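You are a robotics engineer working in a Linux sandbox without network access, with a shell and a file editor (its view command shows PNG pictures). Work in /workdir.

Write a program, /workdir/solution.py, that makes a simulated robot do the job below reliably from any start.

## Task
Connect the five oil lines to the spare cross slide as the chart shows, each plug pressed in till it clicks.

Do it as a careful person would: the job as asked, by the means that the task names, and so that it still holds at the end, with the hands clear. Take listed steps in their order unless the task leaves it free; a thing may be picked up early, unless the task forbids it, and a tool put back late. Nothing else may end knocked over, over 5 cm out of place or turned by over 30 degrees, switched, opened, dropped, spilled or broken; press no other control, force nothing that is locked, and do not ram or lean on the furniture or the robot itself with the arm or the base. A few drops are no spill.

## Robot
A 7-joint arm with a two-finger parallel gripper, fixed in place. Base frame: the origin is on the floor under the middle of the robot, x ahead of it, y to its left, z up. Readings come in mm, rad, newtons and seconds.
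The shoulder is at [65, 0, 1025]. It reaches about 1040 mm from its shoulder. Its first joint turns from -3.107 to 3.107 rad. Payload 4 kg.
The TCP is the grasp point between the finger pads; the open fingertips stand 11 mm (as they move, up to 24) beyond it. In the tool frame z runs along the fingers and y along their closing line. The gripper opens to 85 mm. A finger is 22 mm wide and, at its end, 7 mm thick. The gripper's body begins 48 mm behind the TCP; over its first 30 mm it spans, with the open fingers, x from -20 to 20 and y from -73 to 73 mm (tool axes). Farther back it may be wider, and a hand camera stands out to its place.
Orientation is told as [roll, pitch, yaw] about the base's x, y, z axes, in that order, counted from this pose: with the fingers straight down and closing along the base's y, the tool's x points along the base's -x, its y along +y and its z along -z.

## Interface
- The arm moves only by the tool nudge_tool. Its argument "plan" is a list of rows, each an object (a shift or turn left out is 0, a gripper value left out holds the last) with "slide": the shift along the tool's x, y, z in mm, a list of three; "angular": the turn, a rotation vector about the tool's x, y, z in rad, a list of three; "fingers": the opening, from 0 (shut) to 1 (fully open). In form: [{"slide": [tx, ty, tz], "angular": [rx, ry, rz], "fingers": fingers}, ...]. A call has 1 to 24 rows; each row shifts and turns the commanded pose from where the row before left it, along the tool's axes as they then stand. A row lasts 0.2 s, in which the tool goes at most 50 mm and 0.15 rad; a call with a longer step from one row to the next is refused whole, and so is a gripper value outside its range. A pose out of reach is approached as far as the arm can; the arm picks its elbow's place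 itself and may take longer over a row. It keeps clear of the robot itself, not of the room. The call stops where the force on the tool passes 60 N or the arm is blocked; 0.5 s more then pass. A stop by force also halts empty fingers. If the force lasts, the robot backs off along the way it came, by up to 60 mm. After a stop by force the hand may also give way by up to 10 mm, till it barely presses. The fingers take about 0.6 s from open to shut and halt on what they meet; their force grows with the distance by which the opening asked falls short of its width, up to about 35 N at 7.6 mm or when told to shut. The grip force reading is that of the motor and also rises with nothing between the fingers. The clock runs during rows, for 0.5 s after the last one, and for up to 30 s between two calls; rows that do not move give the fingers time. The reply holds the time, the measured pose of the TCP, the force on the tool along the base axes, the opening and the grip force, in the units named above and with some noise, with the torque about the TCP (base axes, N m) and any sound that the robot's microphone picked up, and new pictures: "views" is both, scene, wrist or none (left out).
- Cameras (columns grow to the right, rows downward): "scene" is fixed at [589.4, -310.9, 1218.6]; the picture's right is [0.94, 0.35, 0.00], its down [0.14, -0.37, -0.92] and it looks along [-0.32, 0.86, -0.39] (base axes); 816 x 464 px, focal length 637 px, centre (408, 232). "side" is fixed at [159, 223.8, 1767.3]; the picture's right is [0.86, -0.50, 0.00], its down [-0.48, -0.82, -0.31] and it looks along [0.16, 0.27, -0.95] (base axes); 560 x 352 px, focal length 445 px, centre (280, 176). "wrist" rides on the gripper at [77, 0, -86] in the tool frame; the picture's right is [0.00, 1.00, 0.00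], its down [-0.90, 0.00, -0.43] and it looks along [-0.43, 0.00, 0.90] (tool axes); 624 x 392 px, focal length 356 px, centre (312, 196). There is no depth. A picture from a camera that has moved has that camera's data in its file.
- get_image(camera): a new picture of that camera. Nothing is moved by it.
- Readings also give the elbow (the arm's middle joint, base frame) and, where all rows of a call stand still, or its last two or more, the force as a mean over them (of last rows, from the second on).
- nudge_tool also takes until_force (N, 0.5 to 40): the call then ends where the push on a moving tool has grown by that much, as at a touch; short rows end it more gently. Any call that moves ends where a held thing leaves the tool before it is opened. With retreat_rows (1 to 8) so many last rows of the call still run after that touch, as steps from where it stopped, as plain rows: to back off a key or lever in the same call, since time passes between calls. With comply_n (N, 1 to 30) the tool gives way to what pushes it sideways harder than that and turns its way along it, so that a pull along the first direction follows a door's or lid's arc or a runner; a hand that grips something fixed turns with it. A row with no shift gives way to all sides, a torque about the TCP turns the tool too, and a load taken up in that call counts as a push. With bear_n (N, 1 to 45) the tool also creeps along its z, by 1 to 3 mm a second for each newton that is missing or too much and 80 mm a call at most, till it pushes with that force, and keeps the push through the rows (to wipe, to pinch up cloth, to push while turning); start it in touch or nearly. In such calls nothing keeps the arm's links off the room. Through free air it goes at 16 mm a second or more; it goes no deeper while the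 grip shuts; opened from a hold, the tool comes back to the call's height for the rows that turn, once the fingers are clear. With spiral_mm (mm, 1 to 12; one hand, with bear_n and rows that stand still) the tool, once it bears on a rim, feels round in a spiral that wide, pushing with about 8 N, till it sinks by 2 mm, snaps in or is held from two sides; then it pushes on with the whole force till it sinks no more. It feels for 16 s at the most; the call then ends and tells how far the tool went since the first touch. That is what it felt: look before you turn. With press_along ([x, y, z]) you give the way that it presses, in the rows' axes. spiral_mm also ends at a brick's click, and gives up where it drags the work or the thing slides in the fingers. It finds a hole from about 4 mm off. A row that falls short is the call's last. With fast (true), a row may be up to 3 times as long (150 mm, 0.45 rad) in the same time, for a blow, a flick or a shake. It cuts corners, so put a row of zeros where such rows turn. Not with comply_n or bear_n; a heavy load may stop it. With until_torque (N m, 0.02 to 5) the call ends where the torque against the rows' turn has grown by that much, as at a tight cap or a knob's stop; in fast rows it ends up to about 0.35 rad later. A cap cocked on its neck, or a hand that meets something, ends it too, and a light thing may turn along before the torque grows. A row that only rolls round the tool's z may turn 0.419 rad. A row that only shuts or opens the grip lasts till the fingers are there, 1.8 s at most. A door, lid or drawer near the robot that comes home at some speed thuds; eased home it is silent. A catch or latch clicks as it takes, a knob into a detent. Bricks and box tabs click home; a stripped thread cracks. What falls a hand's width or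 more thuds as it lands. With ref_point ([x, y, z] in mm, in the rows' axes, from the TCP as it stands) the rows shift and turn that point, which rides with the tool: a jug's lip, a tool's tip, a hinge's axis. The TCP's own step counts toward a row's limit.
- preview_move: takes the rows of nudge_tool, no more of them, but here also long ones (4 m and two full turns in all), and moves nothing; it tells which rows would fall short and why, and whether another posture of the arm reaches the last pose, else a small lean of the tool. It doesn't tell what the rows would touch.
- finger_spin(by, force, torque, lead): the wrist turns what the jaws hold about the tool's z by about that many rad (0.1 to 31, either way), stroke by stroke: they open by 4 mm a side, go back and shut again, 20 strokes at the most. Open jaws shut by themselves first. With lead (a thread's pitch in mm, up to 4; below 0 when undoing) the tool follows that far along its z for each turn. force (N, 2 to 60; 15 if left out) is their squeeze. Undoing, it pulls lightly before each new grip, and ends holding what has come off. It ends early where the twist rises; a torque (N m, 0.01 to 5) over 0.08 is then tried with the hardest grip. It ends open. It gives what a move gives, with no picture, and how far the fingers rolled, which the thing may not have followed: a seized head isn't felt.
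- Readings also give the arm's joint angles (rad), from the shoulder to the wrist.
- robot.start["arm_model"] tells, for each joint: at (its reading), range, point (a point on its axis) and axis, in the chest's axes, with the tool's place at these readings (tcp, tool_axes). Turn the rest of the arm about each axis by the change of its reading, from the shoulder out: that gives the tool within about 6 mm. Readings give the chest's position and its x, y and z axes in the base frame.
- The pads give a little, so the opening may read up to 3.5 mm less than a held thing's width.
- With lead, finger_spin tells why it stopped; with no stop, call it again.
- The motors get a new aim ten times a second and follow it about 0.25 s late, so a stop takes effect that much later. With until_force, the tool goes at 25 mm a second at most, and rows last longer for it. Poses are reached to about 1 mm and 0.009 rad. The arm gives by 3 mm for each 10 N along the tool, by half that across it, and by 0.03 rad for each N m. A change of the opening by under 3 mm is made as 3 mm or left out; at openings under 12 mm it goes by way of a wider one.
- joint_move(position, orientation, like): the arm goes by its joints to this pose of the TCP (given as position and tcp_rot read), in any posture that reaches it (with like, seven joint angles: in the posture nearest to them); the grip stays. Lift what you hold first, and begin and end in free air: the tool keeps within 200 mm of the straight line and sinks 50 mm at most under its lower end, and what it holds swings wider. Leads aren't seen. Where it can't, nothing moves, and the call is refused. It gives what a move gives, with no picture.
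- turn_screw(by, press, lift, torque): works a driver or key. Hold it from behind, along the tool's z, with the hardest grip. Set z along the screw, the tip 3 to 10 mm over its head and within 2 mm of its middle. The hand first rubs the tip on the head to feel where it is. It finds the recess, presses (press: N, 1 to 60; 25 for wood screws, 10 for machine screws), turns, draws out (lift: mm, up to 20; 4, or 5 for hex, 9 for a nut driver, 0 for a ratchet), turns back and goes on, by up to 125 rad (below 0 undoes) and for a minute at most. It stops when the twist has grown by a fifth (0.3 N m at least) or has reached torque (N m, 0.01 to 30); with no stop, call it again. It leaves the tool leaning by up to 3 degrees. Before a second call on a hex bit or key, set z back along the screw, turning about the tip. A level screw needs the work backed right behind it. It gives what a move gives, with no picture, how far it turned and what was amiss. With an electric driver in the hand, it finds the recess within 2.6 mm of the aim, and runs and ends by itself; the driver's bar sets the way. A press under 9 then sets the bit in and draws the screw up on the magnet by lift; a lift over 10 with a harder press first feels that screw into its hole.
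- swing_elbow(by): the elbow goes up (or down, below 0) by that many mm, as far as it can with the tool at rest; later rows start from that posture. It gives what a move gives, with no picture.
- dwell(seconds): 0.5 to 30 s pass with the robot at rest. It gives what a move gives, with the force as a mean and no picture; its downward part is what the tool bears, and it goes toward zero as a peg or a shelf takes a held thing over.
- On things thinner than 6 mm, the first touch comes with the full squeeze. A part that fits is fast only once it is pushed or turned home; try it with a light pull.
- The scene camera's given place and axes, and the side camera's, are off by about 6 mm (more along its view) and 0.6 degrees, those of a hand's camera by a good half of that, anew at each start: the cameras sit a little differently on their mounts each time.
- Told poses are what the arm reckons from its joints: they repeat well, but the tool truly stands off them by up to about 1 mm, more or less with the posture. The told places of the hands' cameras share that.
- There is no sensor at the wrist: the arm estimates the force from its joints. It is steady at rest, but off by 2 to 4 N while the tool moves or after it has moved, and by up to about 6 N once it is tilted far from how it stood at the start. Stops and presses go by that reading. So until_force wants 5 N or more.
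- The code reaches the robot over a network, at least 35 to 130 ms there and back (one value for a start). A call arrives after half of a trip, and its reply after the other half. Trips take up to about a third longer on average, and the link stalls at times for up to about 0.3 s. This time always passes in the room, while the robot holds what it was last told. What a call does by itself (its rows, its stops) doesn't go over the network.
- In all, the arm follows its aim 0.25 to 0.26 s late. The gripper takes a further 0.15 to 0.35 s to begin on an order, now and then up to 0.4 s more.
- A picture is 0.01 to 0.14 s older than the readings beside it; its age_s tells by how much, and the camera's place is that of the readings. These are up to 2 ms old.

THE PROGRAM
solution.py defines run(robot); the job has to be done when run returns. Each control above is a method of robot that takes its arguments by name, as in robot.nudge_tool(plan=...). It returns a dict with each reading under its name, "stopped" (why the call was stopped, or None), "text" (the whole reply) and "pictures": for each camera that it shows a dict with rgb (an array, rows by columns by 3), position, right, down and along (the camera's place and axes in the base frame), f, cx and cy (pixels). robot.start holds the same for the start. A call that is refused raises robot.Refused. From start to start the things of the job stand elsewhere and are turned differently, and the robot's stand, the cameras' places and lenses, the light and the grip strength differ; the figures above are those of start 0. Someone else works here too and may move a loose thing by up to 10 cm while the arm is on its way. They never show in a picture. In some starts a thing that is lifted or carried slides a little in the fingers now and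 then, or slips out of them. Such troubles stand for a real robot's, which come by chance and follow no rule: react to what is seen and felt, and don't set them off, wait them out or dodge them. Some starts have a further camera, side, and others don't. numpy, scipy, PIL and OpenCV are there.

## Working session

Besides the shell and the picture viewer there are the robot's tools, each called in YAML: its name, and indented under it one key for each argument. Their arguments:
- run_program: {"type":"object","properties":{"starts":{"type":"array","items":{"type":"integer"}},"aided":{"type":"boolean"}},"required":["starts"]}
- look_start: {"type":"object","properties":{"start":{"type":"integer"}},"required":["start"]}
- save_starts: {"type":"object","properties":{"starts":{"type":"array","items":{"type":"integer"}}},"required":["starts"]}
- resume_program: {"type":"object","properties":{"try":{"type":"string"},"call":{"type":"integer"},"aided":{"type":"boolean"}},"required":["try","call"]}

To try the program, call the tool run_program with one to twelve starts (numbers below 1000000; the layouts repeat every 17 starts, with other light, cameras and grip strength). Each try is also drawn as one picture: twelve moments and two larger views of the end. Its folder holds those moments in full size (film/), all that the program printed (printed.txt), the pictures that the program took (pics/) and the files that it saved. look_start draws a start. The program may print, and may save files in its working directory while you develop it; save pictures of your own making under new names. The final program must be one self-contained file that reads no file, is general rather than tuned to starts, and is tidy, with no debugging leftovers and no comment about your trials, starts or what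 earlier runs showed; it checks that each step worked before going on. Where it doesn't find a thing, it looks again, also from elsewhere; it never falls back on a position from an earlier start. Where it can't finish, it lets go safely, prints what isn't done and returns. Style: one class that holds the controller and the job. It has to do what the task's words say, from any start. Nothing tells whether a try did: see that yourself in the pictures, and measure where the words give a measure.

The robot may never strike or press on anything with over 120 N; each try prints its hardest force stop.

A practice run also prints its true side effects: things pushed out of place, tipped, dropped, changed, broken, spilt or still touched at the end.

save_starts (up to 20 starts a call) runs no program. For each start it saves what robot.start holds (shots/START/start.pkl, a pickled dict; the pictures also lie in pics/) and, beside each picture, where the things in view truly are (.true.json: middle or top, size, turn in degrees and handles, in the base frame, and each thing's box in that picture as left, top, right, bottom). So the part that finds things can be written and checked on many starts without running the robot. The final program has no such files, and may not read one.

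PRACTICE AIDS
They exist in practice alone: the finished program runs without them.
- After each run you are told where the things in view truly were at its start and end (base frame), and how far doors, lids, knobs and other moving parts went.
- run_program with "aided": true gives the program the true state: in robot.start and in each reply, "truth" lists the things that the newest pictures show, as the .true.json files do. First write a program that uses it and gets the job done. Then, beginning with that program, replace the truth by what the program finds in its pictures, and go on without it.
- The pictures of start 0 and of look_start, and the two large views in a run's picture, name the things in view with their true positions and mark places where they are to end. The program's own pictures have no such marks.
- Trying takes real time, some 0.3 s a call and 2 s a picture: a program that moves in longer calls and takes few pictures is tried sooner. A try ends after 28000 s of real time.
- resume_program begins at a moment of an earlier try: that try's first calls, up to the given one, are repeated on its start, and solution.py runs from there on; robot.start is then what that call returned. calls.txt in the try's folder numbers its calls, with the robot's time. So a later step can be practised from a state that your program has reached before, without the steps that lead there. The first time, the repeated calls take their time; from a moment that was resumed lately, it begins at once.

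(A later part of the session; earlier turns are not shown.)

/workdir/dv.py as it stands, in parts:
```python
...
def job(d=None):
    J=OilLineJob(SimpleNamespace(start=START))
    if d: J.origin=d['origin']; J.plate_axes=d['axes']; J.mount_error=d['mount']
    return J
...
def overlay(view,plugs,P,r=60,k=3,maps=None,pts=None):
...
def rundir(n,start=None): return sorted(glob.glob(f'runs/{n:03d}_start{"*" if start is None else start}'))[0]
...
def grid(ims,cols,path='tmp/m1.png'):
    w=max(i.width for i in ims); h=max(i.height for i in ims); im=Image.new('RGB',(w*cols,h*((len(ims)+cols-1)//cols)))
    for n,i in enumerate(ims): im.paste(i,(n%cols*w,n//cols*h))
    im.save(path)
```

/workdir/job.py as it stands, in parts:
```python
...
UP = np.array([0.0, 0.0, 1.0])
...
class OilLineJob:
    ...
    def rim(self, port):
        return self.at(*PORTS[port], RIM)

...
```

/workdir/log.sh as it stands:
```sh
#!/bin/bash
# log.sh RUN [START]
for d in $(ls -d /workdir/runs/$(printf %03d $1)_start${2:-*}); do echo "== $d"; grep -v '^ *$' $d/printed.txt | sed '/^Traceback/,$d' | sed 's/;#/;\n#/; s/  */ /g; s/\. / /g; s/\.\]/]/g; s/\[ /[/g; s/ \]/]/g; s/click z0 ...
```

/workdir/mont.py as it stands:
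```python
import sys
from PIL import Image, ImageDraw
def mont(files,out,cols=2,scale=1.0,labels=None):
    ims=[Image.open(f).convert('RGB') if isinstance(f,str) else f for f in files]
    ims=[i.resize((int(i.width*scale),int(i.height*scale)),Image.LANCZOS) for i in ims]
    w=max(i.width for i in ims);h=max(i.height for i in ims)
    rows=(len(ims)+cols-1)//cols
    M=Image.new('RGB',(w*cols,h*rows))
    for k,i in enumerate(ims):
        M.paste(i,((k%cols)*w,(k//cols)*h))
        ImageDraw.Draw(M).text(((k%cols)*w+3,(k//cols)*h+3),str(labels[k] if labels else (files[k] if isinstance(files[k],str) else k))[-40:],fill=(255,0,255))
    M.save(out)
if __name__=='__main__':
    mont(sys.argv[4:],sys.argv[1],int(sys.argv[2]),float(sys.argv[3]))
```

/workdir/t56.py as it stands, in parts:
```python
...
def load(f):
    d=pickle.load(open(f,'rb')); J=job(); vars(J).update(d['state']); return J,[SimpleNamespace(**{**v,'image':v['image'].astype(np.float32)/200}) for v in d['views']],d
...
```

run_program:
  starts: [188,189,190,192,194,195,197,198,199,200,201,202]
  aided: true

```text
start 188: the program ran to its end; ended at 2142 s after 1304 calls; force stops 0; side effects: none; picture: runs/044_start188/film.png
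truly, at the start (base frame, mm): red oil line middle [639.0, 181.0, 751.0]; red plug middle [721.0, 229.0, 748.0], turned -71.0 degrees; red plug middle [734.0, 191.0, 748.0], turned -71.0 degrees; blue oil line middle [250.0, 468.0, 743.0]; blue plug middle [308.0, 545.0, 748.0], turned -49.0 degrees; blue plug middle [335.0, 515.0, 748.0], turned -49.0 degrees; yellow oil line middle [567.0, 63.0, 743.0]; yellow plug middle [584.0, 158.0, 748.0], turned -22.0 degrees; yellow plug middle [621.0, 143.0, 748.0], turned -22.0 degrees; green oil line middle [240.0, 665.0, 743.0]; green plug middle [330.0, 700.0, 748.0], turned -81.0 degrees; green plug middle [336.0, 660.0, 748.0], turned -81.0 degrees; white oil line middle [103.0, 507.0, 743.0]; white plug middle [185.0, 558.0, 748.0], turned -70.0 degrees; white plug middle [199.0, 520.0, 748.0], turned -70.0 degrees
truly, at the end (base frame, mm): red oil line middle [390.0, 395.0, 829.0]; red plug middle [454.0, 414.0, 801.0], turned -75.0 degrees; red plug middle [348.0, 337.0, 801.0], turned 149.0 degrees; blue oil line middle [367.0, 382.0, 819.0]; blue plug middle [388.0, 409.0, 801.0], turned -141.0 degrees; blue plug middle [373.0, 311.0, 801.0], turned 1.0 degrees; yellow oil line middle [447.0, 284.0, 824.0]; yellow plug middle [399.0, 286.0, 801.0], turned 150.0 degrees; yellow plug middle [522.0, 275.0, 801.0], turned 71.0 degrees; green oil line middle [487.0, 270.0, 823.0]; green plug middle [528.0, 341.0, 801.0], turned 57.0 degrees; green plug middle [424.0, 260.0, 801.0], turned -176.0 degrees; white oil line middle [481.0, 295.0, 840.0]; white plug middle [455.0, 342.0, 801.0], turned 107.0 degrees; white plug middle [450.0, 235.0, 801.0], turned -134.0 degrees

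start 189: the program ran to its end; ended at 1428 s after 940 calls; force stops 0; side effects: none; picture: runs/044_start189/film.png
truly, at the start (base frame, mm): red oil line middle [760.0, -10.0, 743.0]; red plug middle [761.0, 86.0, 748.0], turned -13.0 degrees; red plug middle [800.0, 77.0, 748.0], turned -13.0 degrees; blue oil line middle [346.0, 473.0, 743.0]; blue plug middle [423.0, 533.0, 748.0], turned -64.0 degrees; blue plug middle [441.0, 497.0, 748.0], turned -64.0 degrees; yellow oil line middle [575.0, 117.0, 743.0]; yellow plug middle [654.0, 173.0, 748.0], turned -67.0 degrees; yellow plug middle [670.0, 136.0, 748.0], turned -67.0 degrees; green oil line middle [422.0, 589.0, 743.0]; green plug middle [438.0, 678.0, 748.0], turned -9.0 degrees; green plug middle [477.0, 672.0, 748.0], turned -9.0 degrees; white oil line middle [227.0, 539.0, 743.0]; white plug middle [305.0, 597.0, 748.0], turned -65.0 degrees; white plug middle [322.0, 561.0, 748.0], turned -65.0 degrees
truly, at the end (base frame, mm): red oil line middle [517.0, 442.0, 838.0]; red plug middle [560.0, 450.0, 801.0], turned 105.0 degrees; red plug middle [454.0, 372.0, 801.0], turned 30.0 degrees; blue oil line middle [515.0, 394.0, 874.0]; blue plug middle [494.0, 445.0, 801.0], turned 135.0 degrees; blue plug middle [479.0, 347.0, 801.0], turned 31.0 degrees; yellow oil line middle [539.0, 301.0, 857.0]; yellow plug middle [505.0, 321.0, 801.0], turned 16.0 degrees; yellow plug middle [628.0, 311.0, 801.0], turned 88.0 degrees; green oil line middle [597.0, 304.0, 830.0]; green plug middle [633.0, 376.0, 801.0], turned 75.0 degrees; green plug middle [530.0, 296.0, 801.0], turned 150.0 degrees; white oil line middle [518.0, 328.0, 847.0]; white plug middle [561.0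, 378.0, 801.0], turned 81.0 degrees; white plug middle [556.0, 270.0, 801.0], turned -149.0 degrees

start 190: the program ran to its end; ended at 1481 s after 880 calls; force stops 0; side effects: none; picture: runs/044_start190/film.png
truly, at the start (base frame, mm): red oil line middle [633.0, 290.0, 743.0]; red plug middle [674.0, 378.0, 748.0], turned -37.0 degrees; red plug middle [705.0, 354.0, 748.0], turned -37.0 degrees; blue oil line middle [192.0, 485.0, 743.0]; blue plug middle [233.0, 573.0, 748.0], turned -37.0 degrees; blue plug middle [265.0, 549.0, 748.0], turned -37.0 degrees; yellow oil line middle [467.0, 252.0, 743.0]; yellow plug middle [532.0, 324.0, 748.0], turned -56.0 degrees; yellow plug middle [554.0, 291.0, 748.0], turned -56.0 degrees; green oil line middle [199.0, 711.0, 743.0]; green plug middle [228.0, 789.0, 748.0], turned -9.0 degrees; green plug middle [267.0, 782.0, 748.0], turned -9.0 degrees; white oil line middle [126.0, 587.0, 743.0]; white plug middle [186.0, 664.0, 748.0], turned -50.0 degrees; white plug middle [211.0, 633.0, 748.0], turned -50.0 degrees
truly, at the end (base frame, mm): red oil line middle [338.0, 499.0, 813.0]; red plug middle [313.0, 443.0, 801.0], turned 150.0 degrees; red plug middle [418.0, 520.0, 801.0], turned -89.0 degrees; blue oil line middle [328.0, 487.0, 807.0]; blue plug middle [353.0, 515.0, 801.0], turned 167.0 degrees; blue plug middle [338.0, 417.0, 801.0], turned 134.0 degrees; yellow oil line middle [424.0, 372.0, 889.0]; yellow plug middle [363.0, 392.0, 801.0], turned -23.0 degrees; yellow plug middle [487.0, 381.0, 801.0], turned 59.0 degrees; green oil line middle [443.0, 377.0, 881.0]; green plug middle [389.0, 366.0, 801.0], turned 70.0 degrees; green plug middle [492.0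, 447.0, 801.0], turned 90.0 degrees; white oil line middle [462.0, 396.0, 843.0]; white plug middle [420.0, 448.0, 801.0], turned 134.0 degrees; white plug middle [414.0, 341.0, 801.0], turned -150.0 degrees

start 192: the program ran to its end; ended at 1390 s after 921 calls; force stops 0; side effects: none; picture: runs/044_start192/film.png
truly, at the start (base frame, mm): red oil line middle [553.0, 200.0, 743.0]; red plug middle [638.0, 246.0, 748.0], turned -73.0 degrees; red plug middle [649.0, 208.0, 748.0], turned -73.0 degrees; blue oil line middle [110.0, 395.0, 743.0]; blue plug middle [164.0, 475.0, 748.0], turned -45.0 degrees; blue plug middle [192.0, 447.0, 748.0], turned -45.0 degrees; yellow oil line middle [403.0, 193.0, 743.0]; yellow plug middle [476.0, 260.0, 748.0], turned -70.0 degrees; yellow plug middle [490.0, 222.0, 748.0], turned -70.0 degrees; green oil line middle [181.0, 621.0, 743.0]; green plug middle [230.0, 705.0, 748.0], turned -42.0 degrees; green plug middle [260.0, 678.0, 748.0], turned -42.0 degrees; white oil line middle [113.0, 593.0, 745.0]; white plug middle [200.0, 632.0, 748.0], turned -80.0 degrees; white plug middle [211.0, 593.0, 748.0], turned -78.0 degrees
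truly, at the end (base frame, mm): red oil line middle [282.0, 405.0, 800.0]; red plug middle [242.0, 372.0, 801.0], turned 150.0 degrees; red plug middle [348.0, 450.0, 801.0], turned -75.0 degrees; blue oil line middle [306.0, 394.0, 872.0]; blue plug middle [282.0, 445.0, 801.0], turned 121.0 degrees; blue plug middle [268.0, 347.0, 801.0], turned 66.0 degrees; yellow oil line middle [364.0, 340.0, 825.0]; yellow plug middle [416.0, 310.0, 801.0], turned -120.0 degrees; yellow plug middle [293.0, 321.0, 801.0], turned 44.0 degrees; green oil line middle [387.0, 357.0, 825.0]; green plug middle [421.0, 376.0, 801.0], turned -60.0 degrees; green plug middle [318.0, 295.0, 801.0], turned 104.0 degrees; white oil line middle [309.0, 322.0, 832.0]; white plug middle [349.0, 378.0, 801.0], turned -37.0 degrees; white plug middle [344.0, 270.0, 801.0], turned 45.0 degrees

start 194: the program ran to its end; ended at 1723 s after 1222 calls; force stops 0; side effects: none; picture: runs/044_start194/film.png
truly, at the start (base frame, mm): red oil line middle [596.0, 251.0, 743.0]; red plug middle [655.0, 327.0, 748.0], turned -49.0 degrees; red plug middle [681.0, 297.0, 748.0], turned -49.0 degrees; blue oil line middle [134.0, 448.0, 743.0]; blue plug middle [208.0, 511.0, 748.0], turned -57.0 degrees; blue plug middle [226.0, 477.0, 748.0], turned -63.0 degrees; yellow oil line middle [430.0, 162.0, 743.0]; yellow plug middle [465.0, 252.0, 748.0], turned -33.0 degrees; yellow plug middle [498.0, 230.0, 748.0], turned -33.0 degrees; green oil line middle [-73.0, 608.0, 743.0]; green plug middle [8.0, 661.0, 748.0], turned -69.0 degrees; green plug middle [22.0, 624.0, 748.0], turned -69.0 degrees; white oil line middle [127.0, 535.0, 743.0]; white plug middle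 [144.0, 630.0, 748.0], turned -22.0 degrees; white plug middle [182.0, 616.0, 748.0], turned -22.0 degrees
truly, at the end (base frame, mm): red oil line middle [309.0, 482.0, 863.0]; red plug middle [383.0, 485.0, 801.0], turned -102.0 degrees; red plug middle [277.0, 407.0, 801.0], turned 107.0 degrees; blue oil line middle [291.0, 413.0, 827.0]; blue plug middle [317.0, 480.0, 801.0], turned -116.0 degrees; blue plug middle [303.0, 382.0, 801.0], turned 121.0 degrees; yellow oil line middle [395.0, 318.0, 878.0]; yellow plug middle [328.0, 356.0, 801.0], turned 112.0 degrees; yellow plug middle [452.0, 346.0, 801.0], turned 71.0 degrees; green oil line middle [437.0, 342.0, 841.0]; green plug middle [354.0, 331.0, 801.0], turned -94.0 degrees; green plug middle [457.0, 412.0, 801.0], turned 72.0 degrees; white oil line middle [427.0, 357.0, 843.0]; white plug middle [379.0, 306.0, 801.0], turned -74.0 degrees; white plug middle [385.0, 413.0, 801.0], turned 13.0 degrees; oil line chart middle [520.0, 594.0, 873.0], turned -35.0 degrees

start 195: the program ran to its end; ended at 1739 s after 1178 calls; force stops 0; side effects: none; picture: runs/044_start195/film.png
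truly, at the start (base frame, mm): red oil line middle [531.0, 28.0, 743.0]; red plug middle [567.0, 118.0, 748.0], turned -34.0 degrees; red plug middle [600.0, 96.0, 748.0], turned -34.0 degrees; blue oil line middle [203.0, 492.0, 743.0]; blue plug middle [260.0, 570.0, 748.0], turned -48.0 degrees; blue plug middle [287.0, 540.0, 748.0], turned -48.0 degrees; yellow oil line middle [398.0, 169.0, 743.0]; yellow plug middle [489.0, 199.0, 748.0], turned -83.0 degrees; yellow plug middle [494.0, 160.0, 748.0], turned -83.0 degrees; green oil line middle [3.0, 605.0, 743.0]; green plug middle [38.0, 695.0, 748.0], turned -33.0 degrees; green plug middle [72.0, 673.0, 748.0], turned -33.0 degrees; white oil line middle [209.0, 637.0, 743.0]; white plug middle [237.0, 730.0, 748.0], turned -28.0 degrees; white plug middle [272.0, 711.0, 748.0], turned -28.0 degrees
truly, at the end (base frame, mm): red oil line middle [311.0, 448.0, 814.0]; red plug middle [277.0, 407.0, 801.0], turned 151.0 degrees; red plug middle [383.0, 485.0, 801.0], turned -87.0 degrees; blue oil line middle [349.0, 429.0, 842.0]; blue plug middle [317.0, 480.0, 801.0], turned -30.0 degrees; blue plug middle [303.0, 382.0, 801.0], turned 90.0 degrees; yellow oil line middle [378.0, 380.0, 820.0]; yellow plug middle [328.0, 356.0, 801.0], turned -77.0 degrees; yellow plug middle [452.0, 346.0, 801.0], turned -119.0 degrees; green oil line middle [379.0, 409.0, 829.0]; green plug middle [457.0, 412.0, 801.0], turned 58.0 degrees; green plug middle [354.0, 331.0, 801.0], turned 164.0 degrees; white oil line middle [332.0, 358.0, 840.0]; white plug middle [384.0, 413.0, 801.0], turned 103.0 degrees; white plug middle [379.0, 306.0, 801.0], turned -104.0 degrees; oil line chart middle [546.0, 603.0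, 873.0], turned -26.0 degrees

start 197: the program ran to its end; ended at 1824 s after 1097 calls; force stops 0; side effects: none; picture: runs/044_start197/film.png
truly, at the start (base frame, mm): red oil line middle [711.0, 193.0, 743.0]; red plug middle [793.0, 244.0, 748.0], turned -70.0 degrees; red plug middle [807.0, 207.0, 748.0], turned -70.0 degrees; blue oil line middle [367.0, 516.0, 743.0]; blue plug middle [417.0, 599.0, 748.0], turned -42.0 degrees; blue plug middle [446.0, 572.0, 748.0], turned -42.0 degrees; yellow oil line middle [538.0, 179.0, 743.0]; yellow plug middle [599.0, 254.0, 748.0], turned -51.0 degrees; yellow plug middle [624.0, 223.0, 748.0], turned -51.0 degrees; green oil line middle [186.0, 561.0, 743.0]; green plug middle [180.0, 658.0, 748.0], turned -8.0 degrees; green plug middle [219.0, 653.0, 748.0], turned -8.0 degrees; white oil line middle [270.0, 631.0, 743.0]; white plug middle [351.0, 688.0, 748.0], turned -80.0 degrees; white plug middle [359.0, 649.0, 748.0], turned -79.0 degrees
truly, at the end (base frame, mm): red oil line middle [497.0, 407.0, 852.0]; red plug middle [419.0, 407.0, 801.0], turned -45.0 degrees; red plug middle [525.0, 485.0, 801.0], turned 104.0 degrees; blue oil line middle [423.0, 435.0, 816.0]; blue plug middle [459.0, 480.0, 801.0], turned 152.0 degrees; blue plug middle [444.0, 382.0, 801.0], turned 135.0 degrees; yellow oil line middle [508.0, 359.0, 863.0]; yellow plug middle [469.0, 356.0, 801.0], turned 163.0 degrees; yellow plug middle [593.0, 346.0, 801.0], turned -150.0 degrees; green oil line middle [559.0, 343.0, 825.0]; green plug middle [598.0, 412.0, 801.0], turned 89.0 degrees; green plug middle [495.0, 331.0, 801.0], turned 150.0 degrees; white oil line middle [535.0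, 376.0, 823.0]; white plug middle [526.0, 413.0, 801.0], turned 125.0 degrees; white plug middle [520.0, 306.0, 801.0], turned -150.0 degrees

start 198: the program ran to its end; ended at 1587 s after 1061 calls; force stops 0; side effects: none; picture: runs/044_start198/film.png
truly, at the start (base frame, mm): red oil line middle [716.0, 263.0, 743.0]; red plug middle [731.0, 358.0, 748.0], turned -21.0 degrees; red plug middle [768.0, 344.0, 748.0], turned -21.0 degrees; blue oil line middle [276.0, 448.0, 743.0]; blue plug middle [331.0, 528.0, 748.0], turned -47.0 degrees; blue plug middle [359.0, 498.0, 748.0], turned -47.0 degrees; yellow oil line middle [512.0, 138.0, 743.0]; yellow plug middle [563.0, 220.0, 748.0], turned -44.0 degrees; yellow plug middle [592.0, 192.0, 748.0], turned -44.0 degrees; green oil line middle [114.0, 603.0, 743.0]; green plug middle [164.0, 686.0, 748.0], turned -43.0 degrees; green plug middle [193.0, 658.0, 748.0], turned -43.0 degrees; white oil line middle [187.0, 506.0, 743.0]; white plug middle [223.0, 596.0, 748.0], turned -34.0 degrees; white plug middle [256.0, 574.0, 748.0], turned -34.0 degrees
truly, at the end (base frame, mm): red oil line middle [431.0, 422.0, 829.0]; red plug middle [489.0, 450.0, 801.0], turned 74.0 degrees; red plug middle [383.0, 372.0, 801.0], turned -86.0 degrees; blue oil line middle [405.0, 413.0, 809.0]; blue plug middle [423.0, 445.0, 801.0], turned 152.0 degrees; blue plug middle [409.0, 347.0, 801.0], turned 26.0 degrees; yellow oil line middle [472.0, 299.0, 834.0]; yellow plug middle [434.0, 321.0, 801.0], turned 165.0 degrees; yellow plug middle [558.0, 311.0, 801.0], turned 74.0 degrees; green oil line middle [526.0, 304.0, 831.0]; green plug middle [563.0, 376.0, 801.0], turned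 72.0 degrees; green plug middle [460.0, 296.0, 801.0], turned 149.0 degrees; white oil line middle [443.0, 327.0, 863.0]; white plug middle [491.0, 378.0, 801.0], turned 84.0 degrees; white plug middle [485.0, 270.0, 801.0], turned -105.0 degrees

start 199: the program ran to its end; ended at 1536 s after 960 calls; force stops 0; side effects: none; picture: runs/044_start199/film.png
truly, at the start (base frame, mm): red oil line middle [619.0, 115.0, 743.0]; red plug middle [653.0, 205.0, 748.0], turned -32.0 degrees; red plug middle [687.0, 184.0, 748.0], turned -32.0 degrees; blue oil line middle [283.0, 548.0, 743.0]; blue plug middle [321.0, 631.0, 748.0], turned -24.0 degrees; blue plug middle [357.0, 615.0, 748.0], turned -24.0 degrees; yellow oil line middle [518.0, 234.0, 743.0]; yellow plug middle [527.0, 330.0, 748.0], turned -17.0 degrees; yellow plug middle [565.0, 318.0, 748.0], turned -17.0 degrees; green oil line middle [104.0, 769.0, 743.0]; green plug middle [178.0, 831.0, 748.0], turned -62.0 degrees; green plug middle [197.0, 796.0, 748.0], turned -62.0 degrees; white oil line middle [257.0, 674.0, 743.0]; white plug middle [303.0, 759.0, 748.0], turned -41.0 degrees; white plug middle [334.0, 733.0, 748.0], turned -41.0 degrees
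truly, at the end (base frame, mm): red oil line middle [401.0, 537.0, 836.0]; red plug middle [454.0, 556.0, 801.0], turned 150.0 degrees; red plug middle [348.0, 478.0, 801.0], turned 15.0 degrees; blue oil line middle [381.0, 517.0, 879.0]; blue plug middle [388.0, 551.0, 801.0], turned -179.0 degrees; blue plug middle [373.0, 453.0, 801.0], turned 48.0 degrees; yellow oil line middle [444.0, 414.0, 826.0]; yellow plug middle [399.0, 427.0, 801.0], turned -150.0 degrees; yellow plug middle [522.0, 417.0, 801.0], turned 73.0 degrees; green oil line middle [488.0, 412.0, 829.0]; green plug middle [527.0, 482.0, 801.0], turned 89.0 degrees; green plug middle [424.0, 402.0, 801.0], turned 150.0 degrees; white oil line middle [410.0, 439.0, 816.0]; white plug middle [455.0, 484.0, 801.0], turned 89.0 degrees; white plug middle [449.0, 376.0, 801.0], turned -104.0 degrees

start 200: the program ran to its end; ended at 1623 s after 1070 calls; force stops 0; side effects: none; picture: runs/044_start200/film.png
truly, at the start (base frame, mm): red oil line middle [453.0, 137.0, 743.0]; red plug middle [530.0, 196.0, 748.0], turned -64.0 degrees; red plug middle [547.0, 160.0, 748.0], turned -64.0 degrees; blue oil line middle [216.0, 632.0, 743.0]; blue plug middle [255.0, 721.0, 748.0], turned -35.0 degrees; blue plug middle [288.0, 698.0, 748.0], turned -35.0 degrees; yellow oil line middle [510.0, 280.0, 743.0]; yellow plug middle [559.0, 364.0, 748.0], turned -42.0 degrees; yellow plug middle [589.0, 337.0, 748.0], turned -42.0 degrees; green oil line middle [-33.0, 728.0, 743.0]; green plug middle [52.0, 774.0, 748.0], turned -74.0 degrees; green plug middle [64.0, 736.0, 748.0], turned -73.0 degrees; white oil line middle [56.0, 595.0, 743.0]; white plug middle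 [112.0, 675.0, 748.0], turned -47.0 degrees; white plug middle [139.0, 646.0, 748.0], turned -47.0 degrees
truly, at the end (base frame, mm): red oil line middle [304.0, 510.0, 849.0]; red plug middle [348.0, 520.0, 801.0], turned 100.0 degrees; red plug middle [242.0, 443.0, 801.0], turned 21.0 degrees; blue oil line middle [310.0, 473.0, 868.0]; blue plug middle [282.0, 515.0, 801.0], turned 179.0 degrees; blue plug middle [267.0, 418.0, 803.0], turned 74.0 degrees; yellow oil line middle [350.0, 418.0, 860.0]; yellow plug middle [416.0, 381.0, 801.0], turned 56.0 degrees; yellow plug middle [293.0, 392.0, 801.0], turned -179.0 degrees; green oil line middle [397.0, 378.0, 841.0]; green plug middle [318.0, 366.0, 801.0], turned -75.0 degrees; green plug middle [421.0, 447.0, 801.0], turned 74.0 degrees; white oil line middle [301.0, 395.0, 823.0]; white plug middle [349.0, 448.0, 801.0], turned 73.0 degrees; white plug middle [344.0, 341.0, 801.0], turned -123.0 degrees

start 201: the program ran to its end; ended at 1987 s after 1071 calls; force stops 0; side effects: none; picture: runs/044_start201/film.png
truly, at the start (base frame, mm): red oil line middle [649.0, 199.0, 743.0]; red plug middle [711.0, 273.0, 748.0], turned -52.0 degrees; red plug middle [736.0, 242.0, 748.0], turned -52.0 degrees; blue oil line middle [184.0, 511.0, 743.0]; blue plug middle [240.0, 590.0, 748.0], turned -47.0 degrees; blue plug middle [267.0, 561.0, 748.0], turned -47.0 degrees; yellow oil line middle [528.0, 299.0, 743.0]; yellow plug middle [612.0, 351.0, 748.0], turned -76.0 degrees; yellow plug middle [622.0, 312.0, 748.0], turned -76.0 degrees; green oil line middle [208.0, 756.0, 743.0]; green plug middle [207.0, 854.0, 748.0], turned -12.0 degrees; green plug middle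 [246.0, 843.0, 748.0], turned -9.0 degrees; white oil line middle [228.0, 672.0, 743.0]; white plug middle [281.0, 754.0, 748.0], turned -43.0 degrees; white plug middle [304.0, 728.0, 748.0], turned -43.0 degrees
truly, at the end (base frame, mm): red oil line middle [395.0, 559.0, 839.0]; red plug middle [454.0, 556.0, 801.0], turned 151.0 degrees; red plug middle [348.0, 478.0, 801.0], turned 93.0 degrees; blue oil line middle [360.0, 537.0, 823.0]; blue plug middle [388.0, 551.0, 801.0], turned 166.0 degrees; blue plug middle [373.0, 453.0, 801.0], turned 135.0 degrees; yellow oil line middle [467.0, 463.0, 834.0]; yellow plug middle [399.0, 427.0, 801.0], turned -93.0 degrees; yellow plug middle [522.0, 417.0, 801.0], turned 139.0 degrees; green oil line middle [496.0, 419.0, 860.0]; green plug middle [424.0, 402.0, 801.0], turned -121.0 degrees; green plug middle [527.0, 482.0, 801.0], turned 88.0 degrees; white oil line middle [494.0, 446.0, 842.0]; white plug middle [455.0, 484.0, 801.0], turned 89.0 degrees; white plug middle [450.0, 376.0, 801.0], turned -165.0 degrees

start 202: the program ran to its end; ended at 2203 s after 1117 calls; force stops 0; side effects: none; picture: runs/044_start202/film.png
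truly, at the start (base frame, mm): red oil line middle [629.0, 158.0, 743.0]; red plug middle [714.0, 202.0, 748.0], turned -75.0 degrees; red plug middle [725.0, 163.0, 748.0], turned -75.0 degrees; blue oil line middle [264.0, 557.0, 746.0]; blue plug middle [354.0, 586.0, 748.0], turned -84.0 degrees; blue plug middle [362.0, 551.0, 748.0], turned -84.0 degrees; yellow oil line middle [461.0, 130.0, 743.0]; yellow plug middle [519.0, 207.0, 748.0], turned -48.0 degrees; yellow plug middle [545.0, 177.0, 748.0], turned -48.0 degrees; green oil line middle [169.0, 671.0, 743.0]; green plug middle [213.0, 757.0, 748.0], turned -39.0 degrees; green plug middle [245.0, 732.0, 748.0], turned -39.0 degrees; white oil line middle [281.0, 586.0, 743.0]; white plug middle [302.0, 680.0, 748.0], turned -25.0 degrees; white plug middle [339.0, 664.0, 748.0], turned -24.0 degrees
truly, at the end (base frame, mm): red oil line middle [340.0, 417.0, 815.0]; red plug middle [312.0, 372.0, 801.0], turned 150.0 degrees; red plug middle [418.0, 450.0, 801.0], turned -89.0 degrees; blue oil line middle [378.0, 395.0, 828.0]; blue plug middle [353.0, 445.0, 801.0], turned -95.0 degrees; blue plug middle [338.0, 347.0, 801.0], turned 28.0 degrees; yellow oil line middle [404.0, 290.0, 825.0]; yellow plug middle [487.0, 311.0, 801.0], turned 56.0 degrees; yellow plug middle [363.0, 321.0, 801.0], turned -42.0 degrees; green oil line middle [451.0, 308.0, 822.0]; green plug middle [492.0, 376.0, 801.0], turned 60.0 degrees; green plug middle [389.0, 296.0, 801.0], turned 170.0 degrees; white oil line middle [449.0, 329.0, 817.0]; white plug middle [420.0, 378.0, 801.0], turned 130.0 degrees; white plug middle [414.0, 270.0, 801.0], turned -106.0 degrees
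```

```bash
cd /workdir; W=400 ./log.sh 44 200 | sed -n '/blue->2/,/red->1/p' | head -20; python sum.py 44 | grep -v '^  ok' | sed 's/| [0-9]* saw [^|]*//g; s/ open [0-9.]*//; s/ tilt [0-9]* rim / rim /' | grep '==\|!\|NO PLAN\|FAILED\|DRAWN\|NOT IN\|EMPTY {\|CLEAR\|Not done' | cut -c1-250
```

```text
# 755 t=1241 blue->2
 765 saw [-214 229 8] h158 d0 s0.84 true [-95 79 60] [-216 230 7]
 773 pick ok #0 cost 5.5 risk 1.3 tilt 65/1 head -120 trail 126 spin 82 top 137 open 18.3
 swing [1.8 0.7 0.2 1.9 1.3 0.7 0.3]
 tilt 1 rim 0.7 taps 5.9 at [-0.8 0.6] press 5.7 [-1 -1 26] z1; eased 0.0 z1; shoulder 0.8 press 4.0 [-0 2 22] click z0; eased 0.1 z0; press 2.9 [-0 -0 24] z0; eased 0.2 z0; again 0.3; left z2
 swing [1.8 0.1 0.4 2.2 0.7 0.4 -0.9]
# 863 t=1389 red->1
== 044_start188
  # 114 yellow->3 | 134 pick ok #0 cost 3.6 risk 1.1 tilt 65/-1 head 165 trail 40 | rim 3.9 taps 6.3 at [-3.1 -0.7] press 11.7 [-4 -3 27] z14; shoulder -5.1 press -2.1 [0 -2 -1] z-12; press -4.4 [1 2 0] z-12; 209 saw [24 12 48] h-128 d2 s0.80  | 217 
  # 226 yellow->3 | 242 pick ok #0 cost 9.3 risk 6.4 tilt 65/-1 head 165 trail 40 | rim -12.2 taps rim -7.9 taps NOT IN
  # 889 CLEAR A of red | 904 pick ok #0 cost -0.3 risk 0.4 ASIDE PINCH 0 [-104 84 60]>[-132 94 52] tilt 45/-1 head 0 trail 0
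  # 1029 blue->2 | 1045 pick ok #0 cost 3.9 risk 0.4 tilt 45/1 head 165 trail 127 | ! 1046 row 10: DROP
== 044_start189
== 044_start190
  # 584 CLEAR A of red | 600 pick ok #0 cost 0.1 risk 0.0 ASIDE PINCH 0 [-96 80 72]>[-125 89 64] tilt 85/1 head 0 trail 0
== 044_start192
  # 149 green->D | 169 pick ok #0 cost 5.4 risk 1.3 tilt 35/1 head 150 trail 15 | rim 0.8 taps 4.8 at [0.2 -0.8] 0.0 1.8 NOT IN
== 044_start194
  # 243 CLEAR 4 of yellow | 259 pick ok #0 cost 8.2 risk 7.6 ASIDE PINCH 0 [36 0 67]>[59 -19 59] tilt 85/1 head 0 trail 0
  # 830 blue->A | 847 pick ok #0 cost 6.2 risk 0.8 tilt 45/-1 head -45 trail -180 | ! 848 row 8: DROP
  # 932 blue->2 | 946 pick ok #0 cost 4.4 risk 0.4 tilt 45/1 head -135 trail 127 | rim -0.1 taps 6.8 at [-1.2 -0] press 3.9 [-1 -1 20] click z0; ! 987 row 6: BLOCKED (arm near the robot's body); the [213.1, 381.8, 894.2 [1.7 0.6 -0 2 1 1 0.6] | HOOKE
== 044_start195
  # 434 CLEAR C of green | 450 pick ok #0 cost 0.5 risk 0.6 ASIDE PINCH 0 [-0 82 74]>[-3 112 66] tilt 45/1 head 0 trail 0
  # 465 white->C | 483 pick ok #0 cost 6.1 risk 0.2 tilt 55/1 head 180 trail -48 | rim 0.9 taps 1.7 0.2 0.2 0.1 0.2 7.4 at [1.6 -1.5] 0.1 7.6 press 3.8 [-2 -1 17] click z0; ! 579 row 5:  [326.9, 470.5, 855.9  | HOOKED [-81 78 116] [3 -1.9 -0.4] | lef
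  # 592 red->B | ! 600 SHORT [455.4, 160.1, 964.7 [1.9 0.7 1.7 2.4 -1.2 0.3 0.9] | 611 pick ok #0 cost 9.4 risk 0.7 tilt 45/1 head 15 trail -165 | rim -0.7 taps 8.0 at [0.1 1.8] press 4.3 [-0 -1 12] click z0; left z0
  # 655 CLEAR A of red | 671 pick ok #0 cost -0.4 risk 0.0 ASIDE PINCH 0 [-100 82 80]>[-128 92 72] tilt 85/1 head 0 trail 0
  # 846 blue->2 | 861 pick ok #0 cost 4.5 risk 0.5 tilt 65/1 head -135 trail 126 | rim -0.5 taps 2.1 1.0 0.7 5.6 at [-0.2 -1.8] 0.8 5.1 press 11.4 [-2 -0 30] z8; shoulder 7.1 press 4.8 [-3 -0 36] click z0; press 4.8 [-3 -0 23] z0; ! 974 row 3: DROP
== 044_start197
  # 84 yellow->3 | 100 pick ok #0 cost 3.4 risk 2.3 tilt 45/1 head -60 trail 40 | rim -5.1 taps rim -5.4 taps NOT IN
  # 140 yellow->3 | 158 pick ok #0 cost 2.3 risk 1.2 tilt 45/1 head -60 trail 40 | rim -2.6 taps rim -2.8 taps NOT IN
  # 261 green->D | 280 pick ok #0 cost 9.5 risk 1.0 tilt 55/-1 head -165 trail 0 | rim 0.8 taps 7.5 at [0.2 0.2] press 3.6 [-3 -1 19] click z-1; ! 326 row 3:  [540.1, 443.4, 845.4  | HOOKED [-12 113 105] [3.1 -1.4 -1.9] | ! 328 row 6:  [539.9, 351.4,
== 044_start198
  # 524 white->C | 542 pick ok #0 cost 2.6 risk 0.3 tilt 55/1 head 180 trail -48 | ! 543 row 6: DROP
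  # 705 blue->A | 721 pick ok #0 cost 5.3 risk 0.6 tilt 45/-1 head -105 trail 180 | ! 722 row 5: DROP
== 044_start199
  # 722 blue->2 | 741 pick ok #0 cost 5.9 risk 1.4 tilt 75/-1 head -150 trail 127 | rim -0.1 taps 7.2 at [-0 -0.4] press 3.7 [-1 -1 22] click z0; ! 786 row 2:  [324.2, 464.9, 816.2  | HOOKED [-79 -26 76] [-0.3 0.1 -0.7] | ! 788 row 2:  [349.9, 443.5,
== 044_start200
  # 191 green->D | RF RF 215 pick ok #0 cost 5.3 risk 0.7 tilt 35/1 head 180 trail 0 | ! 216 row 5: DROP
  # 715 CLEAR 2 of white | 735 pick ok #0 cost 1.9 risk 1.0 ASIDE PINCH 0 [-39 1 59]>[-65 16 57] tilt 125/-1 head 0 trail 0 | ! 741 row 3:  [233.3, 441.4, 883.2  | HOOKED [-77 -7 142] [4.6 0.9 -3]
  # 892 red->1 | 911 pick ok #0 cost 5.7 risk 1.6 tilt 65/1 head -150 trail 81 | rim 0.8 taps 6.5 at [0.4 -0] press 10.5 [-2 -2 26] z6; shoulder 7.0 press 4.7 [-2 0 31] click z-1; press 4.6 [-0 -2 24] z-1; ! 984 row 3: DROP
== 044_start201
  # 682 blue->2 | 701 pick ok #0 cost 8.2 risk 0.8 tilt 85/-1 head -120 trail 127 | rim 0.4 taps 7.3 at [-0.6 0.6] press 4.1 [1 -1 13] click z0; ! 742 SHORT [337.3, 444.6, 803.6 [1.2 1.4 -0.5 2 2.1 2 -3.1] | left z0
  # 795 red->1 | ! 812 row 1: DROP | 814 pick FAILED #0 cost 15.7 risk 2.3 ASIDE PINCH 0 [-203 149 11]>[-236 81 9] tilt 65/1 head 0 trail -165
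== 044_start202
  # 305 CLEAR 5 of yellow | 318 pick ok #0 cost 2.1 risk 0.5 ASIDE PINCH 0 [65 -42 57]>[109 -48 49] tilt 125/1 head 0 trail 0
  # 322 CLEAR 5 of yellow | 335 pick ok #0 cost 2.1 risk 0.6 ASIDE PINCH 0 [90 36 89]>[143 33 81] tilt 125/-1 head 0 trail 0 | ! 336 row 7:  [477.7, 246.8, 853.6 
  # 338 CLEAR 5 of yellow | 351 pick ok #0 cost 3.2 risk 0.1 ASIDE PINCH 0 [79 -44 66]>[143 -60 58] tilt 65/1 head 0 trail 0 | ! 352 row 4:  [406.3, 208.2, 819.9 
  # 354 CLEAR 5 of yellow | 369 pick ok #0 cost 4.2 risk 0.9 ASIDE PINCH 0 [102 32 92]>[170 13 84] tilt 125/-1 head 0 trail 0 | ! 370 row 3:  [460.8, 251.9, 858.8 
  # 372 CLEAR 5 of yellow | 387 pick ok #0 cost 4.8 risk 0.4 ASIDE PINCH 0 [79 -41 68]>[150 -58 60] tilt 85/-1 head 0 trail 0 | ! 388 row 4:  [404.7, 214.4, 824.2 
  # 390 CLEAR 5 of yellow | 405 pick ok #0 cost 5.7 risk 0.8 ASIDE PINCH 0 [102 31 91]>[170 15 83] tilt 125/-1 head 0 trail 0 | ! 406 row 4:  [459.8, 249.0, 857.7 
  # 408 CLEAR 5 of yellow | 423 pick ok #0 cost 6.8 risk 0.6 ASIDE PINCH 0 [75 -37 74]>[148 -48 66] tilt 125/-1 head 0 trail 0 | ! 424 row 4:  [401.2, 228.0, 842.1 
  # 426 CLEAR 5 of yellow | 439 pick ok #0 cost 3.6 risk 1.5 ASIDE PINCH 0 [77 -37 74]>[5 -27 66] tilt 65/1 head 0 trail 0
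  # 444 CLEAR 5 of yellow | 459 pick ok #0 cost 4.4 risk 1.4 ASIDE PINCH 0 [88 28 85]>[24 50 77] tilt 125/1 head 0 trail 0 | ! 460 row 7:  [433.9, 320.2, 840.9 
  # 604 red->B | 621 pick ok #0 cost 8.2 risk 0.9 tilt 45/-1 head 15 trail 165 | ! 624 SHORT [247.3, 401.8, 1086.7 [-0.9 -0.2 -1.7 1.7 2.7 -1 -1.4]
  # 702 CLEAR A of red | 718 pick ok #0 cost -0.4 risk 0.0 ASIDE PINCH 0 [-99 83 75]>[-125 98 67] tilt 85/1 head 0 trail 0
  # 850 blue->2 | 866 pick ok #0 cost 3.9 risk 0.0 tilt 55/1 head -135 trail 126 | ! 867 thud row 13: DROP
```

```bash
cd /workdir && cat > t86.py <<'E'
from dv import *
ims=[]
for a in sys.argv[1:]:
    run,st,f,port=a.split(':')
    d=pickle.load(open(f'{rundir(int(run),int(st))}/{f}.pkl','rb')); J=job(); vars(J).update(d['state'])
    for v in d['views']:
        v=SimpleNamespace(**{**v,'image':v['image'].astype(np.float32)/200})
        ims.append(overlay(v,[],J.rim(port)+10*UP,r=70,k=2.2,pts=[J.rim(port)]))
grid(ims,3 if len(ims)<10 else 6)
E
ls runs/044_start200/sock* runs/044_start202/sock* | tr '\n' ' '; python t86.py 44:200:sock_755:2 44:200:sock_863:2 44:200:final:2
```

```text
runs/044_start200/sock_191.pkl runs/044_start200/sock_229.pkl runs/044_start200/sock_307.pkl runs/044_start200/sock_369.pkl runs/044_start200/sock_447.pkl runs/044_start200/sock_519.pkl runs/044_start200/sock_645.pkl runs/044_start200/sock_724.pkl runs/044_start200/sock_755.pkl runs/044_start200/sock_863.pkl runs/044_start200/sock_892.pkl runs/044_start202/sock_178.pkl runs/044_start202/sock_248.pkl runs/044_start202/sock_311.pkl runs/044_start202/sock_328.pkl runs/044_start202/sock_344.pkl runs/044_start202/sock_362.pkl runs/044_start202/sock_380.pkl runs/044_start202/sock_398.pkl runs/044_start202/sock_416.pkl runs/044_start202/sock_432.pkl runs/044_start202/sock_452.pkl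 runs/044_start202/sock_533.pkl runs/044_start202/sock_604.pkl runs/044_start202/sock_641.pkl runs/044_start202/sock_710.pkl runs/044_start202/sock_732.pkl runs/044_start202/sock_768.pkl runs/044_start202/sock_850.pkl runs/044_start202/sock_877.pkl runs/044_start202/sock_942.pkl 
```

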